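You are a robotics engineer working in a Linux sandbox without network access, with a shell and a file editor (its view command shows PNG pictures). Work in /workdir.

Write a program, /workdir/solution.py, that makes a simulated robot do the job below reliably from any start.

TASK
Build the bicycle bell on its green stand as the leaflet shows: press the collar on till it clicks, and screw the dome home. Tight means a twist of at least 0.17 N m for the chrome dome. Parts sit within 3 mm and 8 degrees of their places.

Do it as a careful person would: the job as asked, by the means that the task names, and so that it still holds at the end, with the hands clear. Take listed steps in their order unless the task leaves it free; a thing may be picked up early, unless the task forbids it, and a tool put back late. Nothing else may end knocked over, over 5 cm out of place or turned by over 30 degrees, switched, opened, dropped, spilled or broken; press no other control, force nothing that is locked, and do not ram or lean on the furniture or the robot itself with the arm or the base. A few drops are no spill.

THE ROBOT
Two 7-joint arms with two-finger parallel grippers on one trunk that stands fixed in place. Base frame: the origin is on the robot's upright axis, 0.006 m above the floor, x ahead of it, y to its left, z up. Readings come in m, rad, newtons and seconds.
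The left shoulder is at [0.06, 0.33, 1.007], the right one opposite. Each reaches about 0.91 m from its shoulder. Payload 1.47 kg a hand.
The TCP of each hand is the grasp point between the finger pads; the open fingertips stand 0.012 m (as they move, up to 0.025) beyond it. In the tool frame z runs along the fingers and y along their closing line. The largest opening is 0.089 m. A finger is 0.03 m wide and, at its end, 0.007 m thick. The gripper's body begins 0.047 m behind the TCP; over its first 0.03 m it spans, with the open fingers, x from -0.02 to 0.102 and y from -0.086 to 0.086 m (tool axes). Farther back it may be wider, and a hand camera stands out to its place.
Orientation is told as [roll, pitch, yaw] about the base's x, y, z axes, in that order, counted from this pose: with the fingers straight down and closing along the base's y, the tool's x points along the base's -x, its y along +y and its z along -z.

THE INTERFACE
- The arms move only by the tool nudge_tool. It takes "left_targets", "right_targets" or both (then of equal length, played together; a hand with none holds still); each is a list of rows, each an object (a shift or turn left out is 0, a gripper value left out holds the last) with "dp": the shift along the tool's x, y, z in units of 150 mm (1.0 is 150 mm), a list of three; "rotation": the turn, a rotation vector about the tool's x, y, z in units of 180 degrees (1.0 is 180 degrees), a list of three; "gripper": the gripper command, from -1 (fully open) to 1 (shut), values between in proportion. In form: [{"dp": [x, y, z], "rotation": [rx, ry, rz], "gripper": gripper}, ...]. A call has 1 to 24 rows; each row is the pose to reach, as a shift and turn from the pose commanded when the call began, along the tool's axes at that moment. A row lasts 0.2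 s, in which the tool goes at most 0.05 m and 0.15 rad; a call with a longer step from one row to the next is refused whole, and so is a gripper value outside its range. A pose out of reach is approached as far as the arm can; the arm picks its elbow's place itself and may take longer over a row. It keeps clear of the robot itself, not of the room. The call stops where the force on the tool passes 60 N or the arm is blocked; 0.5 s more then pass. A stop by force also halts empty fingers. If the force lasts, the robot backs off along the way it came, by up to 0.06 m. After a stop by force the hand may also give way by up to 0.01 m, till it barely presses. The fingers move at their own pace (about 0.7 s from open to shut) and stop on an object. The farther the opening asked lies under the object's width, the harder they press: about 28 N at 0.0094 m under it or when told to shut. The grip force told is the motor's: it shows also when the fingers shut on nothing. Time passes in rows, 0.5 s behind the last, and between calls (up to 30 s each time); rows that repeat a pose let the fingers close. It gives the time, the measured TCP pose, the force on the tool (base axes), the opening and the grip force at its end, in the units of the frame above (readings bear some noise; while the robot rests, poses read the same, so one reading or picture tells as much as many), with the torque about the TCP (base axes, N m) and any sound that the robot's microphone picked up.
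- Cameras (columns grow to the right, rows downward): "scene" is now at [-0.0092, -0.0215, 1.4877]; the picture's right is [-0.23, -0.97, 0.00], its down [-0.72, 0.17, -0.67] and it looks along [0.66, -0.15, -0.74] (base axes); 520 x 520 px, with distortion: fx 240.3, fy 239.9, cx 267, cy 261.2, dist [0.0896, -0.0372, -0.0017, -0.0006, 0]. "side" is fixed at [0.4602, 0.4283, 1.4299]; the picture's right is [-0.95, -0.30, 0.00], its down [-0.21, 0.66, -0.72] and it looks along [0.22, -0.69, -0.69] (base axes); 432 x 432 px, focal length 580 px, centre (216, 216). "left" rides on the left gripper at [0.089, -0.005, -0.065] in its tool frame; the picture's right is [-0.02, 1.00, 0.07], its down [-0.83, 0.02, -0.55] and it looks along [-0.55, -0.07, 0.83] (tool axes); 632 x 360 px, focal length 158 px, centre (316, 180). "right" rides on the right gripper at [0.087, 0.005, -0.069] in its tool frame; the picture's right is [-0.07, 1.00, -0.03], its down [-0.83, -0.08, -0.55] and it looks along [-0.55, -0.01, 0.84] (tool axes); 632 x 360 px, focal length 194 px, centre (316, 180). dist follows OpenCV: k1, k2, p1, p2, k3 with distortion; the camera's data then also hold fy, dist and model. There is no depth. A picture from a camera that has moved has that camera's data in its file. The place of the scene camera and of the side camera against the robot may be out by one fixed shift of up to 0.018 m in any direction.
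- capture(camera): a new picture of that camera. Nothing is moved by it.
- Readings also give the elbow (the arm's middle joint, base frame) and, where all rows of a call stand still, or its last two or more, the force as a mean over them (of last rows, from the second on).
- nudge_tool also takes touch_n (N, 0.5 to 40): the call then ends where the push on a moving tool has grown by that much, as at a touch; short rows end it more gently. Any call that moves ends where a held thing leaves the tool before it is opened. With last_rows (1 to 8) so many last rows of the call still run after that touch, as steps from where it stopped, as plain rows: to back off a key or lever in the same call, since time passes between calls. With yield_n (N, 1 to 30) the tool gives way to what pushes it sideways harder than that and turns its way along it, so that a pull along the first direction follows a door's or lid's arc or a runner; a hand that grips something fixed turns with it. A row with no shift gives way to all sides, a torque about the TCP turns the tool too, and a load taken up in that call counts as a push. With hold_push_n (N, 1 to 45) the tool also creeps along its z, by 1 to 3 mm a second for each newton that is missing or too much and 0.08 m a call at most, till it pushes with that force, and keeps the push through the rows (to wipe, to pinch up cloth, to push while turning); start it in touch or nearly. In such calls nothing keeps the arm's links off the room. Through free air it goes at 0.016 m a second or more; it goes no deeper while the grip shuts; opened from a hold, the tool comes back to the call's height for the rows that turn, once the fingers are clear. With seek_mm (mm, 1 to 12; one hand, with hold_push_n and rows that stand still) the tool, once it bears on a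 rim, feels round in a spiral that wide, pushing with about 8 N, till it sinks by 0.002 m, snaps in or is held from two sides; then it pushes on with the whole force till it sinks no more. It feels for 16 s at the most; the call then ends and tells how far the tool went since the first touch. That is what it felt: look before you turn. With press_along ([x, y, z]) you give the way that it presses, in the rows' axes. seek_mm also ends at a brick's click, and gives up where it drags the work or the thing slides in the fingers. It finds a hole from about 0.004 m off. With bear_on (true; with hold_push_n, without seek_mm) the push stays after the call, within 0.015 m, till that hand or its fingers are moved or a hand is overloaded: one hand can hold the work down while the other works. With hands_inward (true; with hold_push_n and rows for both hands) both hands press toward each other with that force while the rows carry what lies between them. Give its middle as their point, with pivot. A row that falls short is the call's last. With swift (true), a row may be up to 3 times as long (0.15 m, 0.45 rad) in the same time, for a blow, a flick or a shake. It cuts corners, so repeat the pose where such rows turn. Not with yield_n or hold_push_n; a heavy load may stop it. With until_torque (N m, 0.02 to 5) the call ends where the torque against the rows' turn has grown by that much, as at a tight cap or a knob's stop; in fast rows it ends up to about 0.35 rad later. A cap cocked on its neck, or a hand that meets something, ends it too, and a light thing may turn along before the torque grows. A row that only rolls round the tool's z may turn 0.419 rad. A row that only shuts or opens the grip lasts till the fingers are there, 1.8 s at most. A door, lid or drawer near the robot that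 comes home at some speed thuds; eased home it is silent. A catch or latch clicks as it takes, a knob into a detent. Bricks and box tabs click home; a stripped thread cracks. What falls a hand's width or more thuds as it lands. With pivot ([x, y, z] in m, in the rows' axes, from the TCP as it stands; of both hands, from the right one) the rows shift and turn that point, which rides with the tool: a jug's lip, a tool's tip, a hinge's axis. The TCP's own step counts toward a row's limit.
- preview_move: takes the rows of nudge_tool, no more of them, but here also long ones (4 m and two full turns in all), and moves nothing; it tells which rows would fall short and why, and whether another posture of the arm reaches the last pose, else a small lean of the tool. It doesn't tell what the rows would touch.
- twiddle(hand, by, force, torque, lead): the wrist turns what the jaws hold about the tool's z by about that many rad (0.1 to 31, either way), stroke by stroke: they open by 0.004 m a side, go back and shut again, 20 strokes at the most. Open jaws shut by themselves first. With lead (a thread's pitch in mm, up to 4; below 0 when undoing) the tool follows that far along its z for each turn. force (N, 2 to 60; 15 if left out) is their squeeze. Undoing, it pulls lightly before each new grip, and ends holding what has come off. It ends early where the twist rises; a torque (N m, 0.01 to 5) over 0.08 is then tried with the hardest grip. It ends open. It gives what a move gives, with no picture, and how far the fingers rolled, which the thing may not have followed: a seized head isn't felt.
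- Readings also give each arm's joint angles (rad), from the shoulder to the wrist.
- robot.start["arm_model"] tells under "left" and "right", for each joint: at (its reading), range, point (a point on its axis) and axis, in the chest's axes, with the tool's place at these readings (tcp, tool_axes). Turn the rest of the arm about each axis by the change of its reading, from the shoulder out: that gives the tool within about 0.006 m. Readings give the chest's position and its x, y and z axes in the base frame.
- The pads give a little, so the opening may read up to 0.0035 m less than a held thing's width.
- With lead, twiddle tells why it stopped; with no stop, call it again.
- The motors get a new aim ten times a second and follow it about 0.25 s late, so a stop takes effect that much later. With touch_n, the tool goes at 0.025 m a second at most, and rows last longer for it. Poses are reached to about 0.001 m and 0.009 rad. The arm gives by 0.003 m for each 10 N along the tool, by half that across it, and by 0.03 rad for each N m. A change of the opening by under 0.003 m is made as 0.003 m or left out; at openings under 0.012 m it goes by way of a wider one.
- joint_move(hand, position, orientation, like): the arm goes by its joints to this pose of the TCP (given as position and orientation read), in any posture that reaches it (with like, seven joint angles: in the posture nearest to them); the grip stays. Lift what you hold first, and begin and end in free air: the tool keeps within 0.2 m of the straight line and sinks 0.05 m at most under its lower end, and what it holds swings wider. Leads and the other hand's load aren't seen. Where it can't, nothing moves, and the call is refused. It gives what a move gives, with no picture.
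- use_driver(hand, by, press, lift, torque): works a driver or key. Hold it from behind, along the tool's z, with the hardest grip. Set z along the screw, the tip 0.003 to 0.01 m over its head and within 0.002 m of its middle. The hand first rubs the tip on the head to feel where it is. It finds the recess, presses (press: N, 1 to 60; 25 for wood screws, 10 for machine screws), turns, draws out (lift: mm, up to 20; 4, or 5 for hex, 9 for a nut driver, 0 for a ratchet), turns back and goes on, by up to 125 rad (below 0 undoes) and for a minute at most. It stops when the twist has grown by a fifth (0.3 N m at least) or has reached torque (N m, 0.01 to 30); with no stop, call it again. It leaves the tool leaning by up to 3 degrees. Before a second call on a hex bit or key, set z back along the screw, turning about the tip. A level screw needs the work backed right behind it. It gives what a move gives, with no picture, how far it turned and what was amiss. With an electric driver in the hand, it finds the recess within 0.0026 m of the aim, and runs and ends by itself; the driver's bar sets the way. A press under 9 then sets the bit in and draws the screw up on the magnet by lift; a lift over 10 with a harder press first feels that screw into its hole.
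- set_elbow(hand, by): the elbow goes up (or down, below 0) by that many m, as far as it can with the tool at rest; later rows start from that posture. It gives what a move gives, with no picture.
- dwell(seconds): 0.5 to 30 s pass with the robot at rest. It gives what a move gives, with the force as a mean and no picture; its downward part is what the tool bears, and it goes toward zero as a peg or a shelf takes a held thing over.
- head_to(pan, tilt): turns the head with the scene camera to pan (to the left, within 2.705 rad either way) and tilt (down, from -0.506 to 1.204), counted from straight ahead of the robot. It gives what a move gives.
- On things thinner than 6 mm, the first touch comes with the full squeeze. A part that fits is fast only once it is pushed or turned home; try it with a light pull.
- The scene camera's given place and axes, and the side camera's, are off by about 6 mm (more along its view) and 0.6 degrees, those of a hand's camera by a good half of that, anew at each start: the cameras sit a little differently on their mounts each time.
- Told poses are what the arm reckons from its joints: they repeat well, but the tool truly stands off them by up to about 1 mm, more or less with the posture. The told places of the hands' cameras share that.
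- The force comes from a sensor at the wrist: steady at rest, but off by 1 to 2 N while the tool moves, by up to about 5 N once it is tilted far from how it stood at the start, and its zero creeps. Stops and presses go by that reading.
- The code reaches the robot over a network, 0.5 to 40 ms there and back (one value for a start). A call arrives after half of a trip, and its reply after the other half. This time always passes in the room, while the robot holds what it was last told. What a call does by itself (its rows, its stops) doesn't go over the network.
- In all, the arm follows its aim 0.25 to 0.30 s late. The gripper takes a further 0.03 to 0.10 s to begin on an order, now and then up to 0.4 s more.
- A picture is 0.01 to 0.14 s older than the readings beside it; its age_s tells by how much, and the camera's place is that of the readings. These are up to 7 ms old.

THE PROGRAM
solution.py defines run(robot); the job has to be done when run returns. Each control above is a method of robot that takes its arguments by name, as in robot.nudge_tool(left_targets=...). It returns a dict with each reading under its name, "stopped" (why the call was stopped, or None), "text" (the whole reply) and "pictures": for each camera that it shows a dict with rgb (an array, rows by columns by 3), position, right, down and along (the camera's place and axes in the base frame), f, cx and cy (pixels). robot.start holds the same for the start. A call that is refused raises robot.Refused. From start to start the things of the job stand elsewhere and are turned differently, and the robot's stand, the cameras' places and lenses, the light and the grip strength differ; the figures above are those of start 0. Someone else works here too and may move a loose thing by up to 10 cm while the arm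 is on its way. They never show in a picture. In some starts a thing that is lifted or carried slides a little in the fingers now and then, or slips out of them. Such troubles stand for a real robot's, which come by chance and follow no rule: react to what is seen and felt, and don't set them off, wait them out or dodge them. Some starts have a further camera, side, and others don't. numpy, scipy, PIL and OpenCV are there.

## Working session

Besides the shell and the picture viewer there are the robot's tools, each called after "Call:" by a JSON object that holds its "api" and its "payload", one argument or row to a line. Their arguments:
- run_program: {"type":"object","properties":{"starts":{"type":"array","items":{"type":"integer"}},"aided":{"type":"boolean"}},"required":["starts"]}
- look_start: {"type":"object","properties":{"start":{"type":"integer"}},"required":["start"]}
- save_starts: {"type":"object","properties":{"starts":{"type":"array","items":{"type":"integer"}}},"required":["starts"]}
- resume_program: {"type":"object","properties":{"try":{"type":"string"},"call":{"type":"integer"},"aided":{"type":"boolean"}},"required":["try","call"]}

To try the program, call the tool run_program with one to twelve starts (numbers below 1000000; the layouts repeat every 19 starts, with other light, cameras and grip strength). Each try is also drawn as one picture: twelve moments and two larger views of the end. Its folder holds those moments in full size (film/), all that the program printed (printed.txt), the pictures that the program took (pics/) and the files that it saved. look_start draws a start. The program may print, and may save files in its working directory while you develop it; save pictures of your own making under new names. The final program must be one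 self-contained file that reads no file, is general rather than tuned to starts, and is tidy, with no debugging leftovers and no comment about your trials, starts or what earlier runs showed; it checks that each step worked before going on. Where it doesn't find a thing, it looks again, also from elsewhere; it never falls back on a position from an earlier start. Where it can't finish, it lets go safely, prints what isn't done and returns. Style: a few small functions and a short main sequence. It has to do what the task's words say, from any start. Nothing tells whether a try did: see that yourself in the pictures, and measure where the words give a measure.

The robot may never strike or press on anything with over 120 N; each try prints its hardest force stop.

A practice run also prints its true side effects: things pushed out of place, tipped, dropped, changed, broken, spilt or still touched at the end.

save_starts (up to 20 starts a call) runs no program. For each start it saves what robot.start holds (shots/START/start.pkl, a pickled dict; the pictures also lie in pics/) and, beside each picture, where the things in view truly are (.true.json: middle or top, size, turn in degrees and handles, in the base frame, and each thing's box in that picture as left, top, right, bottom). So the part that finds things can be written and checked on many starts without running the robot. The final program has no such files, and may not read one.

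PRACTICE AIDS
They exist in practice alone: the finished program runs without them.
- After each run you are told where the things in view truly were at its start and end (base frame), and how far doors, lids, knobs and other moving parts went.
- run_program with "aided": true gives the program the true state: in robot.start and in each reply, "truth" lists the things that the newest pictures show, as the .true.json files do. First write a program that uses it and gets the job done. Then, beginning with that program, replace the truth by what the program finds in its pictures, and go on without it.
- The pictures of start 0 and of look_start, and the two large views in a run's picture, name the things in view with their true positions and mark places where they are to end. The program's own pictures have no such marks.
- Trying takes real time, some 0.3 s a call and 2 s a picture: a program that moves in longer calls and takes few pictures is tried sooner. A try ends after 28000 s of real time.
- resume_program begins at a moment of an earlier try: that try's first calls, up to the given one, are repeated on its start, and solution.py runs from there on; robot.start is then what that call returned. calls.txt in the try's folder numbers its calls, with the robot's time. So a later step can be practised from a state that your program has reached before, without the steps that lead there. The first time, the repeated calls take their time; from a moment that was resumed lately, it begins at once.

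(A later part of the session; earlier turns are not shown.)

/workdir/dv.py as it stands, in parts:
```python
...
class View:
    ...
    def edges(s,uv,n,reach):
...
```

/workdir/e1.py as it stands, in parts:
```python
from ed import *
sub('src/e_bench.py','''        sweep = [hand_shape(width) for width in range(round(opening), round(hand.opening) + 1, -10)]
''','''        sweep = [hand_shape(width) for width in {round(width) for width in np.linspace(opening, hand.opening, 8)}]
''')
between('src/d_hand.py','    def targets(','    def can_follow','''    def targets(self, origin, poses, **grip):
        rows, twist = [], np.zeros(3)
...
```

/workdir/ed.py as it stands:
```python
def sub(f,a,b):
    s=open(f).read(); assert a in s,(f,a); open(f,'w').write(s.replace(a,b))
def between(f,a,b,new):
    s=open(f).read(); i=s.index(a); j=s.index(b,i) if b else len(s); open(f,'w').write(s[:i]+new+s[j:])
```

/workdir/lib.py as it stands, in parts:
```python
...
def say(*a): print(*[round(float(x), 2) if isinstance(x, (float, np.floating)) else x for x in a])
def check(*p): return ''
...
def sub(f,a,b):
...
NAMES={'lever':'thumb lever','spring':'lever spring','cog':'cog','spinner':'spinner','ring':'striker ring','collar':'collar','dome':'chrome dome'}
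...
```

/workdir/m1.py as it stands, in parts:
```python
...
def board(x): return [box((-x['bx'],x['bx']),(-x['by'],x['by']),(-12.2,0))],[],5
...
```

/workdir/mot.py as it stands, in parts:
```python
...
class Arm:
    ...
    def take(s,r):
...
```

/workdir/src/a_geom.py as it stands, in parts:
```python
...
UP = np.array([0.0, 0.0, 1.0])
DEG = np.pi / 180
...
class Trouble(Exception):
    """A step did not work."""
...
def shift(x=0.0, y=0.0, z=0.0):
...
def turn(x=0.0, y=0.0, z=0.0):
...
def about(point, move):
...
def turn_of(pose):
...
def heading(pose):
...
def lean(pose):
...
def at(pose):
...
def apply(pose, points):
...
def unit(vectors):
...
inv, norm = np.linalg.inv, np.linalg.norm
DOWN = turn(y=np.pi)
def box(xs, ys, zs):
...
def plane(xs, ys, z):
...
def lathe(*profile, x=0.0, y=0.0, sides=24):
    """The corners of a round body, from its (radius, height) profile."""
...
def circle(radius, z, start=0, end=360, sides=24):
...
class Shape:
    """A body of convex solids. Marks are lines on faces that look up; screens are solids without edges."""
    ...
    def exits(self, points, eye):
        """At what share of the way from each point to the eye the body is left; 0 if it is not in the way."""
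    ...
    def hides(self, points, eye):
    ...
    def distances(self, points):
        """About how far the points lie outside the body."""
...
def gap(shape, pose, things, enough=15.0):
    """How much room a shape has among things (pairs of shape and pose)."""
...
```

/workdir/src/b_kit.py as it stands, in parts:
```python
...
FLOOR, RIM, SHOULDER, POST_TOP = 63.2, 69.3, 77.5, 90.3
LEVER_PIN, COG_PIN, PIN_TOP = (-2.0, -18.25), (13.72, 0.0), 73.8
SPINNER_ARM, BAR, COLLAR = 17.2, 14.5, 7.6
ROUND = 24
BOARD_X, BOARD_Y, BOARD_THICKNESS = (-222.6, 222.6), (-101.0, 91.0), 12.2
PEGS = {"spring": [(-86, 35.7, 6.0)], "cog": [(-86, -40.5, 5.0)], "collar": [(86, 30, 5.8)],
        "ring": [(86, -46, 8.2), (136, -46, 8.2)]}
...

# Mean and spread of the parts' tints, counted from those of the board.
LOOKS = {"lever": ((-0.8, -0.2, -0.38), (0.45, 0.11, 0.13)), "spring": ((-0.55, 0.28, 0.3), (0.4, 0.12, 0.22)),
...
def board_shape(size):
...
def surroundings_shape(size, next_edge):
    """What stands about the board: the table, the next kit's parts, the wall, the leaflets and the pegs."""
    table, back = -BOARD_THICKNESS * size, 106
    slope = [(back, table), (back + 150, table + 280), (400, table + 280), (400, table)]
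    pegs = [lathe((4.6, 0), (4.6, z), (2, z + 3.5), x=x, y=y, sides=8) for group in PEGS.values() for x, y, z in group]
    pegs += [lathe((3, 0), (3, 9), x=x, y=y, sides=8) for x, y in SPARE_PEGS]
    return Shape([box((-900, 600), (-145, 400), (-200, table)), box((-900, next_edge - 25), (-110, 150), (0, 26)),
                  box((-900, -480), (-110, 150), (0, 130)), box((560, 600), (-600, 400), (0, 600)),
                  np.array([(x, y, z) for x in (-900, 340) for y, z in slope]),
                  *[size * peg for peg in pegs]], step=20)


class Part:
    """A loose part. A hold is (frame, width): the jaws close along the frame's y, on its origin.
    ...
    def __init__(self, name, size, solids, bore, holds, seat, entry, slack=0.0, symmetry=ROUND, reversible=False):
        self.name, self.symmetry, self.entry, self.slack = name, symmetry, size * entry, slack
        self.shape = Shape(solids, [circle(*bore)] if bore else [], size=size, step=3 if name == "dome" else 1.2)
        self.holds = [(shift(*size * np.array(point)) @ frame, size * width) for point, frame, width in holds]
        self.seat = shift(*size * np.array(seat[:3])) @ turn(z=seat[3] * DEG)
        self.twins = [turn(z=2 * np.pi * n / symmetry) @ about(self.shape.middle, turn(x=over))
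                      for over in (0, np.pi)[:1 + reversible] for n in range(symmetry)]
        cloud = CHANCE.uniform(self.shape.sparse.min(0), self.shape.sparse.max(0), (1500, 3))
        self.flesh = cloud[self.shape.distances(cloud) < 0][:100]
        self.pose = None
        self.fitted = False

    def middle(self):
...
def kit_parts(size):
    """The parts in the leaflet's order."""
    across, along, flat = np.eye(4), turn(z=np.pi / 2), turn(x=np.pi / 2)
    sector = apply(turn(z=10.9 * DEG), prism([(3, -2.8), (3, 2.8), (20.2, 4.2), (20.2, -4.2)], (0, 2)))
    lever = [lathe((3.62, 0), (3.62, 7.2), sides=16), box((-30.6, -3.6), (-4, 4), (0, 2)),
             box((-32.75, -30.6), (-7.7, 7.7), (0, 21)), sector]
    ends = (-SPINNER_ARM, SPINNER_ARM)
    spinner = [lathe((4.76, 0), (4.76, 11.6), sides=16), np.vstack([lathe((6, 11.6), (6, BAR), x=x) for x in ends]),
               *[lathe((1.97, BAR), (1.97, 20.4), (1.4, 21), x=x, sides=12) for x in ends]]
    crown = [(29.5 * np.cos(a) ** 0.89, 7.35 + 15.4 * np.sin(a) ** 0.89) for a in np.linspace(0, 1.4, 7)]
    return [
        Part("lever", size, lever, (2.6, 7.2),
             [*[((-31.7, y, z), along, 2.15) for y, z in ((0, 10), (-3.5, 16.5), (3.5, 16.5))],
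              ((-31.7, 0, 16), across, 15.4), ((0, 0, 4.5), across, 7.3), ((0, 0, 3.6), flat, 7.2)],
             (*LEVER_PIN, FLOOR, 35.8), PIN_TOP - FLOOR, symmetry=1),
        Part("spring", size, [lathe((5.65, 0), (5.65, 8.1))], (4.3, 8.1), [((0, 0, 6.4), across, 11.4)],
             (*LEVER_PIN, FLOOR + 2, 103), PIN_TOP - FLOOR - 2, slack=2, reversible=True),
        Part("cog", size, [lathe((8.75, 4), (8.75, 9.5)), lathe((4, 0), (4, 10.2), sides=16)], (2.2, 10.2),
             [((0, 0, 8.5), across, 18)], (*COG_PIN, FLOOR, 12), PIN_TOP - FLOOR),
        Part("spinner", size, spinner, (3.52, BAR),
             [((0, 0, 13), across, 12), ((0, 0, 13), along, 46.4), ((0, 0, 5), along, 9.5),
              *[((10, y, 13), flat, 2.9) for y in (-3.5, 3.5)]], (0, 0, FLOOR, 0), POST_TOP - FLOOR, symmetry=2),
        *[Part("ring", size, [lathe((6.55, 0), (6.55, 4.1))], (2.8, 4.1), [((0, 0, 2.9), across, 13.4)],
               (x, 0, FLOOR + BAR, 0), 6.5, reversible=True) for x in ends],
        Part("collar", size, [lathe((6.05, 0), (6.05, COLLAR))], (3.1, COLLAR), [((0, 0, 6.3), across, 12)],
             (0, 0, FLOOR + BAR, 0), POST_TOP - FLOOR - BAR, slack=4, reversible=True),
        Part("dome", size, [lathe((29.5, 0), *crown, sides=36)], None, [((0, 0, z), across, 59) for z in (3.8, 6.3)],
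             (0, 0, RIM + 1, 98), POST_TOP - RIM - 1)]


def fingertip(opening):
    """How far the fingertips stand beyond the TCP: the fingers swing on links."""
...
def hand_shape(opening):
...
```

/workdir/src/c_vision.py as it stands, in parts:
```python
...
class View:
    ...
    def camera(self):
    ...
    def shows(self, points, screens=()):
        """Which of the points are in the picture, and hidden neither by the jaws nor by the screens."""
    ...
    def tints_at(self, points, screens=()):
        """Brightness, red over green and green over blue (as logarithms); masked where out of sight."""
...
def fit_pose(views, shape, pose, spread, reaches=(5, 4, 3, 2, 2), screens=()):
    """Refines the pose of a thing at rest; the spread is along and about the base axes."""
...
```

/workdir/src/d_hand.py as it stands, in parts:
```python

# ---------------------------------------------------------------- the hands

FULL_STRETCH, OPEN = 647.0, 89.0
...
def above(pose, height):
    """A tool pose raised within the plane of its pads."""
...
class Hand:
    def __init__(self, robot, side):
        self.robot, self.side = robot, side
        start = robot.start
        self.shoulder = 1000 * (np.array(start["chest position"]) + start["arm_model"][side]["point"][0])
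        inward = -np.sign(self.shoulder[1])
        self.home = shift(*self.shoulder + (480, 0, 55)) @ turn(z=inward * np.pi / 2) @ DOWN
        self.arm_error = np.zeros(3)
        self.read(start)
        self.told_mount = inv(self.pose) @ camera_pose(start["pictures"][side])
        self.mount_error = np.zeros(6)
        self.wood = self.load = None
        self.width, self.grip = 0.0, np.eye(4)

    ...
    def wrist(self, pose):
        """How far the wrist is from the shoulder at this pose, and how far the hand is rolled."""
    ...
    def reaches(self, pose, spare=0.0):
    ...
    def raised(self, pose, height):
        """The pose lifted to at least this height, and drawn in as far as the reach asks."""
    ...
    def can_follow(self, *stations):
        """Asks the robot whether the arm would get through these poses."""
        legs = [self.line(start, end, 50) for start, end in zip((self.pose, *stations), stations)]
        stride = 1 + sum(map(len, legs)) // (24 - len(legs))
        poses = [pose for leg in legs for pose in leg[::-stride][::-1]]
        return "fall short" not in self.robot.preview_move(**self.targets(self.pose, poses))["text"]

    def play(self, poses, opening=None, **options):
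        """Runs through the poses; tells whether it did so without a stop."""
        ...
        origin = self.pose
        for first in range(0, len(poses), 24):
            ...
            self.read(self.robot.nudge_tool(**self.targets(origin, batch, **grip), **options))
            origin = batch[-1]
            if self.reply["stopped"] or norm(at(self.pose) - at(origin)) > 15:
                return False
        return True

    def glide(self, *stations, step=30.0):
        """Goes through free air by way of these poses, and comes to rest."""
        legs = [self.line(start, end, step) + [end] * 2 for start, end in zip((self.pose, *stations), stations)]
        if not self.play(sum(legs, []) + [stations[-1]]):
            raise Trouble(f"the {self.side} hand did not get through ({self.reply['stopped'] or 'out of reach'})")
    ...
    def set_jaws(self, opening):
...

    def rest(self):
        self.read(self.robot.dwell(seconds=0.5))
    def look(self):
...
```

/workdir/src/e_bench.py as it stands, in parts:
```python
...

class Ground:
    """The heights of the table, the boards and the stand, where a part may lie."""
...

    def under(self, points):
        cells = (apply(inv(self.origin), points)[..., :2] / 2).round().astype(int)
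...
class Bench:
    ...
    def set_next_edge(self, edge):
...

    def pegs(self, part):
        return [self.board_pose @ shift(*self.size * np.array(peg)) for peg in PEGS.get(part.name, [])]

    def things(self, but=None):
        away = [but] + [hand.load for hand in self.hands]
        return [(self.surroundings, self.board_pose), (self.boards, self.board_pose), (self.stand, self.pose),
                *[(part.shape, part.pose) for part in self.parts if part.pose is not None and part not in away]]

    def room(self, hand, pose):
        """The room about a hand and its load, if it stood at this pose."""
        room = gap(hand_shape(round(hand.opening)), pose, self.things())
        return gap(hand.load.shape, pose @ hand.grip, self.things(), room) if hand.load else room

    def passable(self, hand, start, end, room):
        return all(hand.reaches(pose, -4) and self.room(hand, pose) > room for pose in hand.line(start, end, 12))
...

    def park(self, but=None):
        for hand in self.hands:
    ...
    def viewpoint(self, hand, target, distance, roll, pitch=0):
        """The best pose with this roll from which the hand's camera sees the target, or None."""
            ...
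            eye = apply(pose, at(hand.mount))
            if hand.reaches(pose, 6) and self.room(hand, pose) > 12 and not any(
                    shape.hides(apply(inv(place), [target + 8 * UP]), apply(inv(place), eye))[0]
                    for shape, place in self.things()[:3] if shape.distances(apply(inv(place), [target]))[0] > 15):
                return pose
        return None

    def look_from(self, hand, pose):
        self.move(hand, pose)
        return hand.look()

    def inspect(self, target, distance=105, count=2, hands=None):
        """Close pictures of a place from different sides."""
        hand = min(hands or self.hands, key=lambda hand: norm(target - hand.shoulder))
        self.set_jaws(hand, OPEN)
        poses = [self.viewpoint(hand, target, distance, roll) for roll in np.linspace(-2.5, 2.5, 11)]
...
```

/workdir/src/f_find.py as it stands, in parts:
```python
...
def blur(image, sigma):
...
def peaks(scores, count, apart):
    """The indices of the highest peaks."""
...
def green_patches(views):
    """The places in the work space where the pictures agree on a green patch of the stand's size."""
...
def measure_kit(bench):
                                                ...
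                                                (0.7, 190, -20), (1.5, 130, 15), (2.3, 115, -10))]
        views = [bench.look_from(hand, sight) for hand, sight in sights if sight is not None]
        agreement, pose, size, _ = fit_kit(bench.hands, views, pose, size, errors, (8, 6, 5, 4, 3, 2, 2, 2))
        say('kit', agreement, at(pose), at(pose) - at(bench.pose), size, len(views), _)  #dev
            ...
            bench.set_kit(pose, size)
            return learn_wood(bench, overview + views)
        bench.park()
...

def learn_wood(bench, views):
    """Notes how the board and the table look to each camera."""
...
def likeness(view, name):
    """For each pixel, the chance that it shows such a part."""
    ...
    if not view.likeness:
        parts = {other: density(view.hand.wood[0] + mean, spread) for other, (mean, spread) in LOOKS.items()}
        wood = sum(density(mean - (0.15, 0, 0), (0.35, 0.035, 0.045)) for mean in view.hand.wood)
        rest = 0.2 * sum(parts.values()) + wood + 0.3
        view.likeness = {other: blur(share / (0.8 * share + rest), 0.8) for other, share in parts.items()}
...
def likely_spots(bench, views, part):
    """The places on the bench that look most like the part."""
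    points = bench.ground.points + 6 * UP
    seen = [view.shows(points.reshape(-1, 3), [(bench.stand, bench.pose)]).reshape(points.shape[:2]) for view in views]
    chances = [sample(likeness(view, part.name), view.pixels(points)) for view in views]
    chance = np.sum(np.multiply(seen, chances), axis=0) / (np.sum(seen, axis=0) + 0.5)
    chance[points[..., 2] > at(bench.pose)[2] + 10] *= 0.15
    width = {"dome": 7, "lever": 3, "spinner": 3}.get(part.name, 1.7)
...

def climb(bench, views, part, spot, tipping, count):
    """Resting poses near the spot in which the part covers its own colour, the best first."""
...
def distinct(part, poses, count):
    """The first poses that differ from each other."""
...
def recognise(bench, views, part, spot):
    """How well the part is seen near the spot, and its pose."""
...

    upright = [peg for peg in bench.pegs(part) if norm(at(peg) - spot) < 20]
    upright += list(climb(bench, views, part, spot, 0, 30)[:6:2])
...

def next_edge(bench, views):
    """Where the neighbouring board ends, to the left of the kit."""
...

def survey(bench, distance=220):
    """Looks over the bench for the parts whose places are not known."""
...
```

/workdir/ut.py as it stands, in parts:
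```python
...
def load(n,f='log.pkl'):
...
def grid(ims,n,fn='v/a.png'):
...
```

View /workdir/v/a.png

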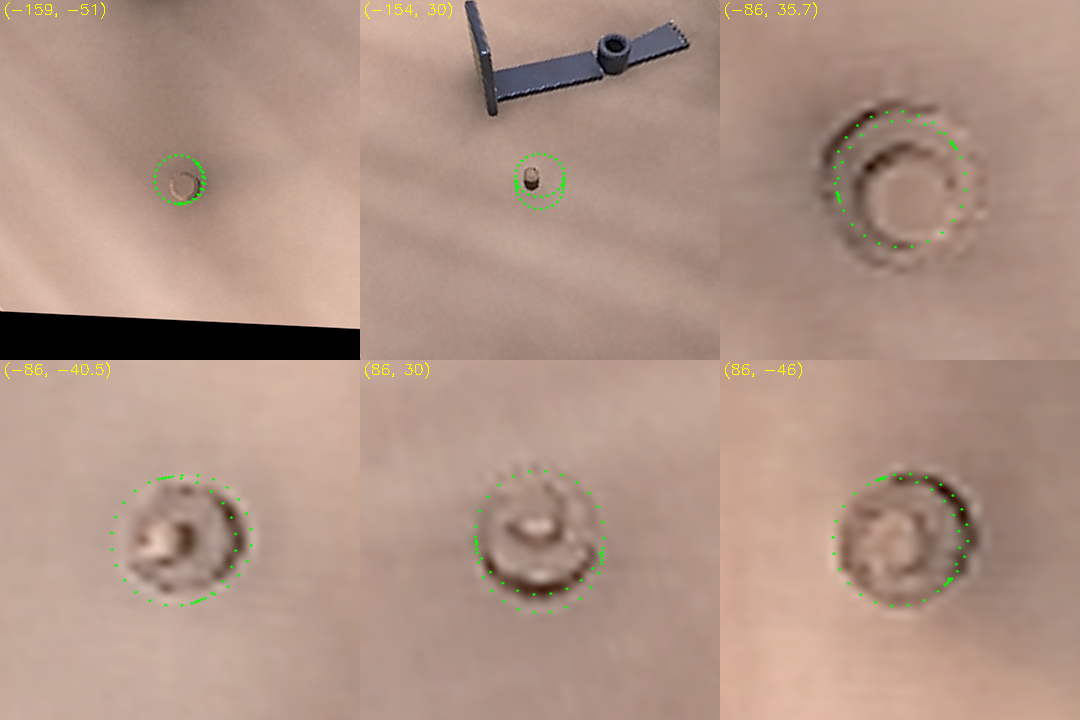

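```bash
cd /workdir && cp -r src old/src20 && cat > e2.py <<'E'
from ed import *
# ---- kit
f='src/b_kit.py'
between(f,'PEGS = {','# Mean and spread','''PEGS = [("spring", -86, 35.7, 6.0, 7.2), ("cog", -86, -40.5, 5.0, 5.2), ("collar", 86, 30, 5.8, 5.6),
        ("ring", 86, -46, 8.2, 5.6), ("ring", 136, -46, 8.2, 5.6), (None, -159, -51, 6, 4.5), (None, -154, 30, 6, 4)]

''')
between(f,'    pegs = [lathe((4.6','    return Shape([box((-900, 600)','''    pegs = [size * lathe((r, 0), (r, z), (r - 3, z + 3.5), x=x, y=y, sides=8) for _, x, y, z, r in PEGS]
''')
sub(f,'''                  *[size * peg for peg in pegs]], step=20)''','''                  box((-900, next_edge + 4), (-118, 110), (table, 3)), *pegs], step=20)''')
sub(f,"the table, the next kit's parts, the wall","the table, the next kit, the wall")
between(f,'        self.twins = [turn(z','        cloud =','''        self.flip = about(self.shape.middle, turn(x=np.pi))
        self.twins = [turn(z=2 * np.pi * n / symmetry) @ over
                      for over in (np.eye(4), self.flip)[:1 + reversible] for n in range(symmetry)]
''')
sub(f,'''        self.pose = None
        self.fitted = False
''','''        self.pose, self.lost, self.fitted = np.eye(4), True, False
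        self.false_spots, self.failed_picks = [], []
''')
between(f,'        Part("spring"','        Part("spinner"','''        Part("spring", size, [lathe((5.65, 0), (5.65, 8.1))], (4.3, 8.1),
             [((0, 0, 6.4), across, 11.4), ((0, 2.5, 4), flat, 8.1)],
             (*LEVER_PIN, FLOOR + 2, 103), PIN_TOP - FLOOR - 2, slack=2, reversible=True),
        Part("cog", size, [lathe((8.75, 4), (8.75, 9.5)), lathe((4, 0), (4, 10.2), sides=16)], (2.2, 10.2),
             [((0, 0, 8.5), across, 18), ((0, 0, 5.5), across, 18), ((0, 7, 6.75), flat, 5.5)],
             (*COG_PIN, FLOOR, 12), PIN_TOP - FLOOR),
''')
between(f,'        *[Part("ring"','        Part("dome"','''        *[Part("ring", size, [lathe((6.55, 0), (6.55, 4.1))], (2.8, 4.1),
               [((0, 0, 2.9), across, 13.4), ((0, 0, 4.6), across, 13.4), ((0, 3, 2), flat, 4.1)],
               (x, 0, FLOOR + BAR, 0), 6.5, reversible=True) for x in ends],
        Part("collar", size, [lathe((6.05, 0), (6.05, COLLAR))], (3.1, COLLAR),
             [((0, 0, 6.3), across, 12), ((0, 0, 1.8), across, 12), ((0, 2.5, COLLAR / 2), flat, COLLAR)],
             (0, 0, FLOOR + BAR, 0), POST_TOP - FLOOR - BAR, slack=4),
''')
# ---- hand
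f='src/d_hand.py'
sub(f,'''            origin = batch[-1]
''','''            origin = batch[-1]
            if self.load and ("left the tool" in str(self.reply["stopped"]) or self.opening < 0.4 * self.width):
                self.load.lost = True
                raise Trouble(f"the {self.unload().name} slipped out of the fingers")
''')
sub(f,'''    def rest(self):''','''    def unload(self):
        part, self.load = self.load, None
        part.pose = self.pose @ self.grip
        return part

    def rest(self):''')
# ---- bench
f='src/e_bench.py'
between(f,'class Ground','    def under','''CLEAR = 10.0


class Ground:
    """The heights of the table, the boards and the bell, where a part may lie."""

    def __init__(self, bench):
        self.origin = bench.board_pose @ shift(-320, -150, -bench.size * BOARD_THICKNESS)
        self.points = apply(self.origin, plane((0, 740, 2), (0, 270, 2), 0))
        flat, far = self.points.reshape(-1, 3), 1e7
        supports = bench.things()[1:3] + [(part.shape, part.pose) for part in bench.parts if part.fitted]
        flat[:, 2] += far * np.max([shape.exits(apply(inv(pose), flat), far * UP) for shape, pose in supports], 0)

''')
between(f,'    def pegs(self','    def room(','''    def pegs(self, part):
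        return [self.board_pose @ shift(*self.size * np.array(peg[1:4])) for peg in PEGS if peg[0] == part.name]

    def things(self, but=None):
        """Shapes and poses of the surroundings, the boards, the stand and the parts at rest."""
        away = [but] + [hand.load for hand in self.hands]
        if but and but.name == "spinner":
            away += [part for part in self.parts if part.name == "ring" and part.fitted]
        return [(self.surroundings, self.board_pose), (self.boards, self.board_pose), (self.stand, self.pose),
                *[(part.shape, part.pose) for part in self.parts if not part.lost and part not in away]]

''')
between(f,'    def passable(','    def park(','''    def passable(self, hand, stations, room=CLEAR):
        return all(hand.reaches(pose, -4) and self.room(hand, pose) > room
                   for leg in itertools.pairwise(stations) for pose in hand.line(*leg, 12))

    def clear_over(self, hand, pose, height=0.0):
        """The lowest pose over this one that has room all round, and at least this height over the board."""
        lowest = max(at(pose)[2], at(self.pose)[2] + height)
        poses = [hand.raised(pose, z) for z in lowest + np.arange(0, 200, 5)]
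        return next((pose for pose in poses if self.room(hand, pose) > CLEAR + 1), poses[-1])

    def crossings(self, hand, start, end):
        """Ways between two clear poses. Those for a load keep it low, and beside the bell rather than over it."""
        way = at(end) - at(start)
        if hand.load and way[2] > 20:
            for short in (60, 85, 110):
                near = shift(*-way[:2] * min(1, short / (norm(way[:2]) + 1))) @ end
                yield [start, shift(z=-way[2]) @ near, near, end]
        yield [start, end]
        if hand.load:
            line = hand.line(start, end)
            halfway = line[len(line) // 2]
            for aside in (60, -60, 80):
                yield [start, shift(*(apply(self.pose, (0, aside, 0)) - at(halfway))[:2]) @ halfway, end]

    def route(self, hand, goal):
        """A free way: straight, or else up, across and down. None if there is none."""
        if not hand.load and self.passable(hand, [hand.pose, goal]):
            return [goal]
        leaving, arriving = (min(1, self.room(hand, pose) - 0.7) for pose in (hand.pose, goal))
        for height in (55, 70, 85, 105, 130, 160, 200, 260):
            start, end = (self.clear_over(hand, pose, height) for pose in (hand.pose, goal))
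            if self.passable(hand, [hand.pose, start], leaving) and self.passable(hand, [end, goal], max(arriving, 0)):
                for crossing in self.crossings(hand, start, end):
                    if self.passable(hand, crossing):
                        return crossing + [goal]
        return None

    def move(self, hand, goal):
        if goal is not hand.home:
            self.park(but=hand)
        if not (route := self.route(hand, goal)):
            raise Trouble(f"no way is free for the {hand.side} hand")
        hand.glide(*route)

''')
sub(f,'''            if hand.reaches(pose, 6) and self.room(hand, pose) > 12 and not any(
                    shape.hides(apply(inv(place), [target + 8 * UP]), apply(inv(place), eye))[0]
                    for shape, place in self.things()[:3] if shape.distances(apply(inv(place), [target]))[0] > 15):
                return pose
''','''            hidden = (shape.hides(apply(inv(place), [target + 8 * UP]), apply(inv(place), eye))[0]
                      for shape, place in self.things()[:3] if norm((target - at(self.pose))[:2]) > 30)
            high = at(pose)[2] > at(self.pose)[2] + 42
            if high and hand.reaches(pose, 6) and self.room(hand, pose) > CLEAR + 3 and not any(hidden):
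                return pose
''')
between(f,'    def look_from(','    def inspect(','''    def look_from(self, hand, pose):
        """A list with the picture from this pose, or an empty one if there is no way to it."""
        if pose is None or not self.route(hand, pose):
            return []
        self.move(hand, pose)
        return [hand.look()]

''')
between(f,'    def inspect(','','''    def inspect(self, target, distance=115, count=3, hands=None):
        """Pictures of a place from different sides."""
        hand = min(hands or self.hands, key=lambda hand: (not hand.load, norm(target - hand.shoulder)))
        if not hand.load:
            self.set_jaws(hand, OPEN)
        poses = [self.viewpoint(hand, target, distance, roll) for roll in np.linspace(-2.3, 2.3, 11)]
        poses = [pose for pose in poses if pose is not None]
        sights = np.array([apply(pose, at(hand.mount)) - target for pose in poses]).reshape(-1, 3)
        costs, views = norm(sights, axis=1), []
        for _ in poses:
            best = np.argmin(costs + [6 * abs(hand.wrist(pose)[1] - hand.wrist(hand.pose)[1]) for pose in poses])
            views += self.look_from(hand, poses[best])
            costs += 200 * (0.6 - norm(unit(sights) - unit(sights[best]), axis=1)).clip(0)
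            if len(views) == count:
                break
        if not views:
            raise Trouble("a place cannot be seen")
        return views
''')
sub('src/d_hand.py','''        legs = [self.line(start, end, step) + [end] * 2 for start, end in zip((self.pose, *stations), stations)]
''','''        legs = [self.line(start, end, step) + [end] * 2 for start, end in itertools.pairwise((self.pose, *stations))
                if not np.allclose(start, end)]
''')
sub('src/d_hand.py','''for start, end in zip((self.pose, *stations), stations)]''','''for start, end in itertools.pairwise((self.pose, *stations))]''')
# ---- find
f='src/f_find.py'
sub(f,'''        views = [bench.look_from(hand, sight) for hand, sight in sights if sight is not None]
''','''        views = [view for hand, sight in sights for view in bench.look_from(hand, sight)]
''')
between(f,'def learn_wood','# ------','''def learn_backdrops(bench, views):
    """Notes how the board, the table and the bell's floor look to each camera."""
    areas = [plane((-200, 200, 12), (-90, 80, 12), 0), plane((245, 420, 8), (-100, 90, 8), -BOARD_THICKNESS),
             plane((-16, 16, 2), (-16, 16, 2), FLOOR)]
    for hand in bench.hands:
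        tints = [[view.tints_at(apply(bench.pose, bench.size * area)) for view in views if view.hand is hand]
                 for area in areas]
        hand.backdrops = [np.ma.median(np.ma.stack(area).reshape(-1, 3), axis=0).filled(0) for area in tints]


''')
sub(f,'learn_wood','learn_backdrops');sub(f,'view.hand.wood','view.hand.backdrops');sub('src/d_hand.py','self.wood =','self.backdrops =')
sub(f,'''        wood = sum(density''','''        backdrop = sum(density''');sub(f,'+ wood + 0.3','+ backdrop + 0.3')
between(f,'    chance[points[..., 2] >','def climb','''    chance *= bench.surroundings.distances(apply(inv(bench.board_pose), flat + 9 * UP)).reshape(chance.shape) > 0
    if norm(part.middle() - apply(bench.pose, RIM * UP)) > 80:
        chance[points[..., 2] > at(bench.pose)[2] + 10] *= 0.15
    width = {"dome": 7, "lever": 3, "spinner": 3}.get(part.name, 1.7)
    scores = blur(chance, width) - blur(chance, 3 * width)
    for shape, pose in bench.things(part)[3:]:
        near = norm(points - apply(pose, shape.middle), axis=2) < shape.radius + 15
        scores[near] *= shape.distances(apply(inv(pose), points[near] - 4 * UP)) > 4
    for spot in part.false_spots:
        scores *= norm(points - spot, axis=2) > 15
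    for place in [part.pose, *bench.pegs(part)]:
        scores *= 1 + np.exp(-norm((points - at(place))[..., :2], axis=2) / 40)
    return [points[top] for top in peaks(scores, 4, 15)]


''')
sub(f,'''    points = bench.ground.points + 6 * UP
    seen = [view.shows(points.reshape(-1, 3), [(bench.stand, bench.pose)]).reshape(points.shape[:2]) for view in views]
''','''    points = bench.ground.points + 6 * UP
    flat = points.reshape(-1, 3)
    seen = [view.shows(flat, [(bench.stand, bench.pose)]).reshape(points.shape[:2]) for view in views]
''')
between(f,'    upright = [peg for peg','def next_edge','''    upright = [place for place in [bench.seat(part), *bench.pegs(part)] if norm(at(place) - spot) < 22]
    upright += list(climb(bench, views, part, spot, 0, 30)[:6:2])
    tipped = distinct(part, climb(bench, views, part, spot, 0.1, 40), 2)
    if part.name != "dome":
        tipped += distinct(part, climb(bench, views, part, spot, 1, 200), 10)
    if not part.lost:
        tipped.append(part.pose)
    quality, pose = max([*map(standing, upright), *map(lying, tipped)], key=lambda one: one[0])
    # The collar looks alike both ways up, so it is taken to lie as it last did.
    turned_over = part.name == "collar" and pose[:3, 2] @ (part.pose[:3, 2] + 0.3 * UP) < 0
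    return quality, pose @ part.flip if turned_over else pose


''')
between(f,'def survey(','','''def search(bench, views, part):
    """Looks through pictures of the bench for a part whose place is not known."""
    found = [(0.2, part.pose)]
    for rank, spot in enumerate(likely_spots(bench, views, part)):
        square = spot + box((-8, 0, 8), (-8, 0, 8), (0,))
        clear = [view for view in views if view.shows(square, [(bench.stand, bench.pose)]).sum() > 5]
        if clear and found[-1][0] < 0.45:
            quality, pose = recognise(bench, clear, part, spot)
            found.append((quality * 0.8 ** rank, pose))
    quality, part.pose = max(found, key=lambda one: one[0])
    part.lost = quality <= 0.2
    say('search', part.name, np.array([one[0] for one in found[1:]]), check(part))  #dev


def track_stand(bench, views):
    """Keeps up with the stand, which is loose, and with what is fitted on it. Tells how far it has gone."""
    screens = bench.things()[3:] + [(hand.load.shape, hand.pose @ hand.grip) for hand in bench.hands if hand.load]

    def rated(pose, *reaches):
        spread = np.array([1, 1, 0.001, 0.0001, 0.0001, 1]) * max(reaches, default=1)
        pose = fit_pose(views, bench.stand, pose, spread, (*reaches, 4, 3, 2, 2), screens)
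        return np.mean([view.agreement(bench.stand, pose, screens) for view in views]), pose

    found = [rated(bench.pose)]
    if found[0][0] < 0.38:
        found += [rated(shift(*(point - at(bench.pose))[:2]) @ bench.pose @ turn(z=skew * DEG), 10, 8, 8, 6, 5)
                  for point in [at(bench.pose), *green_patches(views)[:2]] for skew in (-15, 0, 15)]
    agreement, pose = max(found, key=lambda one: one[0])
    way = at(pose) - at(bench.pose)
    say(' stand', agreement, len(found), way[:2], heading(inv(bench.pose) @ pose) / DEG)  #dev
    if agreement < 0.3:
        raise Trouble("the stand is not where it was")
    if len(views) == 1:
        pose = shift(*-way / 2) @ pose
    for part in bench.parts:
        if part.fitted:
            part.pose = pose @ inv(bench.pose) @ part.pose
    bench.pose = pose
    bench.ground = Ground(bench)
    return norm(way)


def survey_bench(bench, distance):
    """Pictures of the whole bench, with the places of the stand and the boards brought up to date."""
    right, middle, left = (bench.inspect(apply(bench.board_pose, (x, -20, 0)), distance, 2) for x in (210, 0, -190))
    views = right + middle + left
    track_stand(bench, middle)
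    bench.board_pose = fit_pose(views, board_shape(bench.size), bench.board_pose, [3, 3, 0.001, 0.0001, 0.0001, 1],
                                (8, 6, 4, 3, 2), bench.things()[2:])
    bench.set_next_edge(next_edge(bench, left))
    say('edge', next_edge(bench, left), at(inv(bench.pose) @ bench.board_pose), heading(inv(bench.pose) @ bench.board_pose) / DEG)  #dev
    return views


def survey_bell(bench, distance):
    """Pictures of the bell and the stand's foot from all round."""
    views = bench.inspect(apply(bench.pose, RIM * UP), distance - 90, 4)
    track_stand(bench, views)
    return views


def locate(bench, part):
    """Takes a close look at a part; if it is not where it was, searches the bench from new places."""
    last, part.false_spots = part.pose, []
    surveys = [survey_bench, survey_bell][::1 if norm(at(last) - apply(bench.pose, RIM * UP)) > 80 else -1]
    for distance, survey in itertools.product((220, 190, 270), surveys):
        if part.lost:
            views = survey(bench, distance)
            for other in sorted(bench.parts, key=lambda other: -other.shape.radius):
                if other.lost and (other is part or survey is survey_bench):
                    search(bench, views, other)
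        if not part.lost:
            quality, pose = recognise(bench, bench.inspect(part.middle()), part, part.middle())
            part.false_spots.append(part.middle())
            part.pose, part.lost = (pose, False) if quality > 0.27 else (last, True)
            say('locate', part.name, quality, check(part, pose))  #dev
            if not part.lost:
                return
    raise Trouble(f"the {part.name} is not to be seen")
''')
E
python3 e2.py
cat > src/g_grasp.py <<'E'


# ---------------------------------------------------------------- planning a grasp

RELEASE, STROKE = 5.0, np.pi / 2
TILTS, ANGLES = np.arange(-30, 61, 6) * DEG, np.arange(0, 360, 3) * DEG


@dataclasses.dataclass
class Plan:
    """The hand takes a part at the pick pose and lets it go at the put pose: on its seat, or else on the board."""
    hand: Hand
    pick: np.ndarray
    opening: float
    width: float
    grip: np.ndarray
    put: np.ndarray
    fits: bool


def by_cost(choices):
    return sorted(choices, key=lambda choice: choice[0])


def refined(choices, refine):
    """Takes choices that come cheapest first, and yields in that order the dearer ones that refine makes of them."""
    waiting = []
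    for choice in choices:
        while waiting and waiting[0][0] <= choice[0]:
            yield waiting.pop(0)
        waiting = by_cost([*waiting, *refine(*choice)])
    yield from waiting


def hand_room(things, pose, opening):
    """The room about a hand at this pose and on its way down to it."""
    room = 4.0
    for height in (0, 4, 10, 18, 28):
        if room > 0:
            room = gap(hand_shape(round(opening)), above(pose, height), things, room)
    return room


def pick_room(bench, hand, part, pose, width):
    """The room about a hand that takes the part at this pose, and the opening to come with."""
    corners = apply(pose, box((-15, 15), (-width / 2 - 3, width / 2 + 3), (fingertip(width),)))
    failed = any(norm(at(miss)) < 4 and norm(turn_of(miss)) < 10 * DEG for miss in inv(pose) @ np.array(
        [np.eye(4), *part.failed_picks]))
    if (failed or not hand.reaches(pose, 4) or not hand.reaches(above(pose, 30), 2)
            or np.any(corners[:, 2] < bench.ground.under(corners[:, None] + circle(3, 0, sides=4)).min(1))):
        return 0, width
    room, choices = gap(hand_shape(round(width)), pose, bench.things(part), 4), [(0, width)]
    for opening in width + np.array([14, 9, 5]):
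        if room > 0.3 and choices[-1][0] < 0.8 * room:
            choices.append((min(room, hand_room(bench.things(), pose, opening)), opening))
    return max(choices)


def tool_on(frame, width, offset, tilt):
    """The pose of a tool with its fingertips on a hold, set off along the pads and tilted camera side up."""
    return frame @ DOWN @ turn(y=tilt) @ shift(offset, 0, 2 - fingertip(width))


def fitting_grips(bench, part, hands):
    """The ways to hold the part on its seat, the best first: (cost, hand, width, grip, the tool's pose)."""
    things, seat = bench.things(part), bench.seat(part)
    strokes = [about(at(seat), turn(z=-share * STROKE)) for share in ((0, 0.5, 1) if part.name == "dome" else (0,))]

    def tried(cost, frame, width, offset, tilt):
        for hand, twin, flip in itertools.product(hands, part.twins[:max(1, part.symmetry // 2)], (0, np.pi)):
            grip = inv(tool_on(frame @ turn(z=flip), width, offset, tilt * DEG))
            sweep = strokes @ seat @ twin @ inv(grip)
            if hand.reaches(above(sweep[0], part.entry + 8), 2) and all(hand.reaches(pose, 3) for pose in sweep):
                room = min(hand_room(things, above(pose, part.slack), opening)
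                           for pose in sweep for opening in (width, width + RELEASE))
                if room > 0.3:
                    yield cost + 1 / room - 0.25, hand, width, grip, sweep[0]

    holds = enumerate(part.holds[:2 if part.name == "spinner" else 1])
    return refined(by_cost((2 * rank + 0.02 * offset ** 2 + 0.4 * abs(tilt), *hold, offset, tilt) for rank, hold in holds
                           for offset in (0, -5, 5, 9) for tilt in range(-12, 25, 6)), tried)


def direct_plans(bench, part):
    """The plans that take the part straight to its seat, the best first."""
    def tried(cost, hand, width, grip, put):
        for pick in part.pose @ part.twins @ inv(grip):
            if lean(pick @ DOWN) < 45 * DEG:
                room, opening = pick_room(bench, hand, part, pick, width)
                if room > 0.4:
                    roll = abs(hand.wrist(pick)[1] - hand.wrist(put)[1])
                    yield (cost + 2 / room - 0.5 + 0.2 * roll + 3 * lean(pick @ DOWN) ** 2,
                           Plan(hand, pick, opening, width, grip, put, True))

    if min(map(lean, part.pose @ part.twins)) < 50 * DEG:
        for _, plan in refined(fitting_grips(bench, part, bench.hands), tried):
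            yield plan


def free_spots(bench, part, hands):
    """Places on the board that these hands reach from above; first come the roomy ones, far from its edges."""
    things, choices = bench.things(part), []
    for x, y in itertools.product(range(-190, 191, 20), (-84, -72, -55, -35, -15, 0, 15)):
        point = apply(bench.board_pose, (bench.size * x, bench.size * y, 0))
        ring = np.vstack([point + circle(radius, 4) for radius in range(4, 40, 4)])
        taken = np.any([shape.distances(apply(inv(pose), ring)) < 3 for shape, pose in things], axis=0)
        room = norm(ring - point, axis=1)[taken].min(initial=36)
        if any(hand.reaches(shift(*point + 50 * UP) @ turn(z=np.pi) @ DOWN, 25) for hand in hands) and room > 14:
            choices.append((0.4 * max(0, -50 - y, abs(x) - 160) + 0.04 * norm(point - part.middle()) - room, point))
    return [point for _, point in by_cost(choices)]


def can_stand_up(bench, part, pose):
    """Tells whether a hand could lean in along the bore of a tipped part, as it must to stand it up."""
    tool = (shift(*apply(pose, part.shape.middle) + 15 * UP) @ turn(z=np.arctan2(pose[1, 2], pose[0, 2]))
            @ tool_on(np.eye(4), 40, 12, TILTS[-1]))
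    swerves = [about(at(pose), turn(z=angle * DEG)) @ tool for angle in (-12, 0, 12)]
    return (any(all(hand.reaches(tool, 15) for tool in swerves) for hand in bench.hands)
            and all(gap(hand_shape(70), shift(z=-8) @ tool, bench.things(part)) > 1 for tool in swerves))


def resting_puts(bench, hand, part, grip, width, tilt, spots):
    """The poses at which a tool with this tilt can set the part down on one of the spots."""
    things, tool = bench.things(part), DOWN @ turn(y=tilt)
    skin = apply(tool @ grip, part.shape.sparse)
    lowest = min(skin[:, 2].min(), apply(tool, hand_shape(round(width)).sparse)[:, 2].min() - 1)
    tool = shift(*-apply(tool @ grip, part.shape.middle)[:2], -lowest) @ tool
    poses = [(rank, shift(*spot) @ turn(z=heading(bench.board_pose) + yaw * DEG) @ tool)
             for rank, spot in enumerate(spots) for yaw in range(0, 360, 15)]
    for _, pose in by_cost((rank + 4 * abs(hand.wrist(pose)[1]), pose) for rank, pose in poses
                           if hand.reaches(pose, 6) and hand.reaches(above(pose, 40), 2)):
        if (np.ptp(bench.ground.under(apply(pose @ grip, part.shape.sparse))) < 1
                and gap(part.shape, pose @ grip, things[:1] + things[2:]) > 8
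                and gap(hand_shape(round(width + 30)), above(pose, 6), things) > 5
                and hand_room(things, pose, width + RELEASE + 3) > 0.4
                and (lean(pose @ grip) < 50 * DEG or can_stand_up(bench, part, pose @ grip))):
            yield pose


def level_holds(part):
    """The holds that lie about level: (frame, width, slope, the part's pose once narrow jaws have squared it)."""
    for (frame, width), twin, flip in itertools.product(part.holds, part.twins, (0, np.pi)):
        hold = part.pose @ twin @ frame @ turn(z=flip)
        slope = np.arcsin(hold[2, 1].clip(-1, 1))
        level = shift(*at(hold)) @ turn(z=np.arctan2(-hold[0, 1], hold[1, 1]))
        if abs(slope) > 38 * DEG or flip and part.symmetry == ROUND and frame[2, 2] > 0.5:
            continue
        if width < 20:
            yield level, width, slope, level @ turn(x=-slope) @ inv(level) @ part.pose @ twin
        else:
            yield level @ turn(x=slope), width, slope, part.pose @ twin


def depths(points):
    """How far the lowest of the points is under the origin, after each of the turns about y."""
    return (np.outer(np.sin(ANGLES), points[:, 0]) - np.outer(np.cos(ANGLES), points[:, 2])).max(1)


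def settling_costs(part, pose):
    """For each of the turns about y, how badly the part would lie once it is let go; least if it ends upright."""
    heights = depths(apply(pose, part.shape.sparse) - apply(pose, part.flesh.mean(0)))
    starts = rests = np.arange(len(ANGLES))
    for _ in range(40):
        rests = rests + np.argmin([heights.take(rests + step, mode="wrap") for step in (-1, 0, 1)], axis=0) - 1
    leans = np.array([lean(turn(y=angle) @ pose) for angle in ANGLES]).take(rests, mode="wrap")
    return maximum_filter((20 + 15 * leans) * (leans > 27 * DEG), 7, mode="wrap") + 0.3 * abs(rests - starts)


def interim_grips(part):
    """The ways to take the part and turn it, the best first: (pick pose, width, grip, the tilt for letting go)."""
    tilts, offsets, ends = np.meshgrid(TILTS, np.arange(-12, 13, 3), TILTS)
    steps, choices = ((ends - tilts) / ANGLES[1]).round().astype(int), []
    for frame, width, slope, pose in level_holds(part):
        local = inv(frame) @ pose
        fall = 3 + 15 * abs(np.sin(ends)) - offsets * np.sin(ends) - depths(apply(local, part.shape.sparse))[steps]
        costs = (settling_costs(part, local)[steps] + (fall.clip(0) / 5) ** 2 + 4 * tilts ** 2 + 2 * ends ** 2
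                 + abs(offsets / 8) ** 3 + 6 * abs(slope))
        choices += [(costs[n].min(), frame, width, offsets[n][0], tilts[n][0], pose, TILTS[costs[n].argmin()])
                    for n in np.ndindex(costs.shape[:2])]
    for _, frame, width, offset, tilt, pose, end in by_cost(choices):
        pick = tool_on(frame, width, offset, tilt)
        yield pick, width, inv(pick) @ pose, end


def interim_plans(bench, part, least):
    """Plans with at least this room that set the part down where it is easier to take, the best first."""
    fitters = [hand for hand in bench.hands if next(fitting_grips(bench, part, [hand]), None)]
    spots = free_spots(bench, part, fitters)
    hands = sorted(bench.hands, key=lambda hand: norm(hand.shoulder - part.middle()))
    for pick, width, grip, tilt in interim_grips(part):
        for hand in hands:
            room, opening = pick_room(bench, hand, part, pick, width)
            if room > least and gap(hand_shape(round(width + 2)), np.eye(4), [(part.shape, grip)]) > 0.3:
                for put in itertools.islice(resting_puts(bench, hand, part, grip, width, tilt, spots), 3):
                    yield Plan(hand, pick, opening, width, grip, put, False)


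def choose_plan(bench, part):
    """The best plan that the arm can carry out."""
    plans = itertools.chain(itertools.islice(direct_plans(bench, part), 8),
                            interim_plans(bench, part, 0.8), interim_plans(bench, part, 0.1))
    for plan in itertools.islice(plans, 60):
        hand, height = plan.hand, at(bench.pose)[2] + 130
        bench.park(but=hand)
        if hand.can_follow(hand.raised(plan.pick, height), plan.pick, hand.raised(plan.pick, height),
                           hand.raised(plan.put, height), plan.put):
            say('plan', part.name, hand.side, 'FIT' if plan.fits else 'interim', 'w', plan.width, plan.opening, 'tilt', np.arcsin([plan.pick[2, 0], plan.put[2, 0]]).round(3) // DEG, 'ends', round(lean(plan.put @ plan.grip) / DEG), 'at', at(inv(bench.pose) @ plan.put @ plan.grip).round(), 'yaw', round(heading(inv(bench.pose) @ plan.put) / DEG), 'grip', at(plan.grip).round(), 'room', pick_room(bench, hand, part, plan.pick, plan.width)[0])  #dev
            return plan
    part.failed_picks = []
    raise Trouble(f"the {part.name} cannot be taken where it lies")
E
cat > t10.py <<'E'
from lib import *
def state(b,v,upto):
    b.pose=v.r['stand']
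    for i,(p,T) in enumerate(zip(b.parts,v.r['parts'])):
        p.lost=T is None;p.pose=np.eye(4) if T is None else T;p.fitted=i<upto
for s,i,lo,hi,last in ((10,2,220,242,(5,-10,110)),(4,6,710,733,(-200,-10,110))):
    b,V=views(20,s);learn_backdrops(b,V[:18]);W=[v for v in V if lo<=v.r['call']<=hi];state(b,W[0],i);b.set_next_edge(next_edge(b,W[-2:]))
    p=b.parts[i];p.pose=b.pose@shift(*last);print([apply(inv(b.pose),x).round() for x in likely_spots(b,W,p)]);t=time.time();search(b,W,p);print(p.middle(),lean(p.pose)/DEG,b.L['truth'][NAMES[p.name]],time.time()-t)
    for h in b.hands: h.can_follow=lambda *a:True
    b.park=lambda **k:None
    for k in range(4):
        t=time.time();pl=choose_plan(b,p);print(time.time()-t)
        if pl.fits:break
        p.pose=pl.put@pl.grip
E
OMP_NUM_THREADS=1 python3 t10.py
```

```text
[array([ 14., -14.,  73.]), array([34.,  8., 62.]), array([236.,  -2.,  -7.]), array([206., 112.,  -7.])]
search cog [0.41 0.31 0.09 0.2 ] 
[ 622.27 -184.41  829.36] 41.62544881881776 [{'name': 'cog', 'centre': [0.621, -0.185, 0.829], 'size': [0.02, 0.02, 0.011], 'yaw': 35.0, 'tilt': 43, 'foot_top_z': [0.816, 0.842]}] 5.043326377868652
plan cog right interim w 19.01 33.01 tilt [53. 30.] ends 0 at [116. -16.   0.] yaw 105 grip [-16.  -0.  30.] room 0.43
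30.36339282989502
plan cog right FIT w 19.01 33.01 tilt [-1.  0.] ends 0 at [14. -0. 67.] yaw 12 grip [-5. -0. 31.] room 4
2.9455316066741943
[array([-304.,   51.,    6.]), array([ 354., -141.,   -7.]), array([-248.,  -35.,   -7.]), array([-272.,  -37.,   -7.])]
search collar [0.42 0.41 0.17 0.14] 
[692.05 411.08 754.75] 49.33864374109392 [{'name': 'collar', 'centre': [0.626, 0.32, 0.741], 'size': [0.013, 0.012, 0.008], 'yaw': 1.0, 'tilt': 90, 'foot_top_z': [0.732, 0.75]}] 3.9159600734710693Traceback (most recent call last):
  File "/workdir/t10.py", line 12, in <module>
    t=time.time();pl=choose_plan(b,p);print(time.time()-t)
                     ~~~~~~~~~~~^^^^^
  File "/workdir/src/g_grasp.py", line 210, in choose_plan
    raise Trouble(f"the {part.name} cannot be taken where it lies")
lib.Trouble: the collar cannot be taken where it lies
```

```bash
cd /workdir && cat > t9.py <<'E'
from lib import *
b,V=views(20,4);learn_backdrops(b,V[:18]);W=[v for v in V if 710<=v.r['call']<=733]
print(b.hands[0].backdrops)
ims=[]
for v in W[-2:]:
    ims+=[v.rgb,cv2.cvtColor((255*likeness(v,'collar')).clip(0,255).astype(np.uint8),cv2.COLOR_GRAY2RGB)]
grid(ims,2)
E
python3 t9.py
```

```text
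[array([4.96, 0.21, 0.12], dtype=float32), array([4.36, 0.3 , 0.43], dtype=float32), array([5.07, 0.07, 0.02], dtype=float32)]
```

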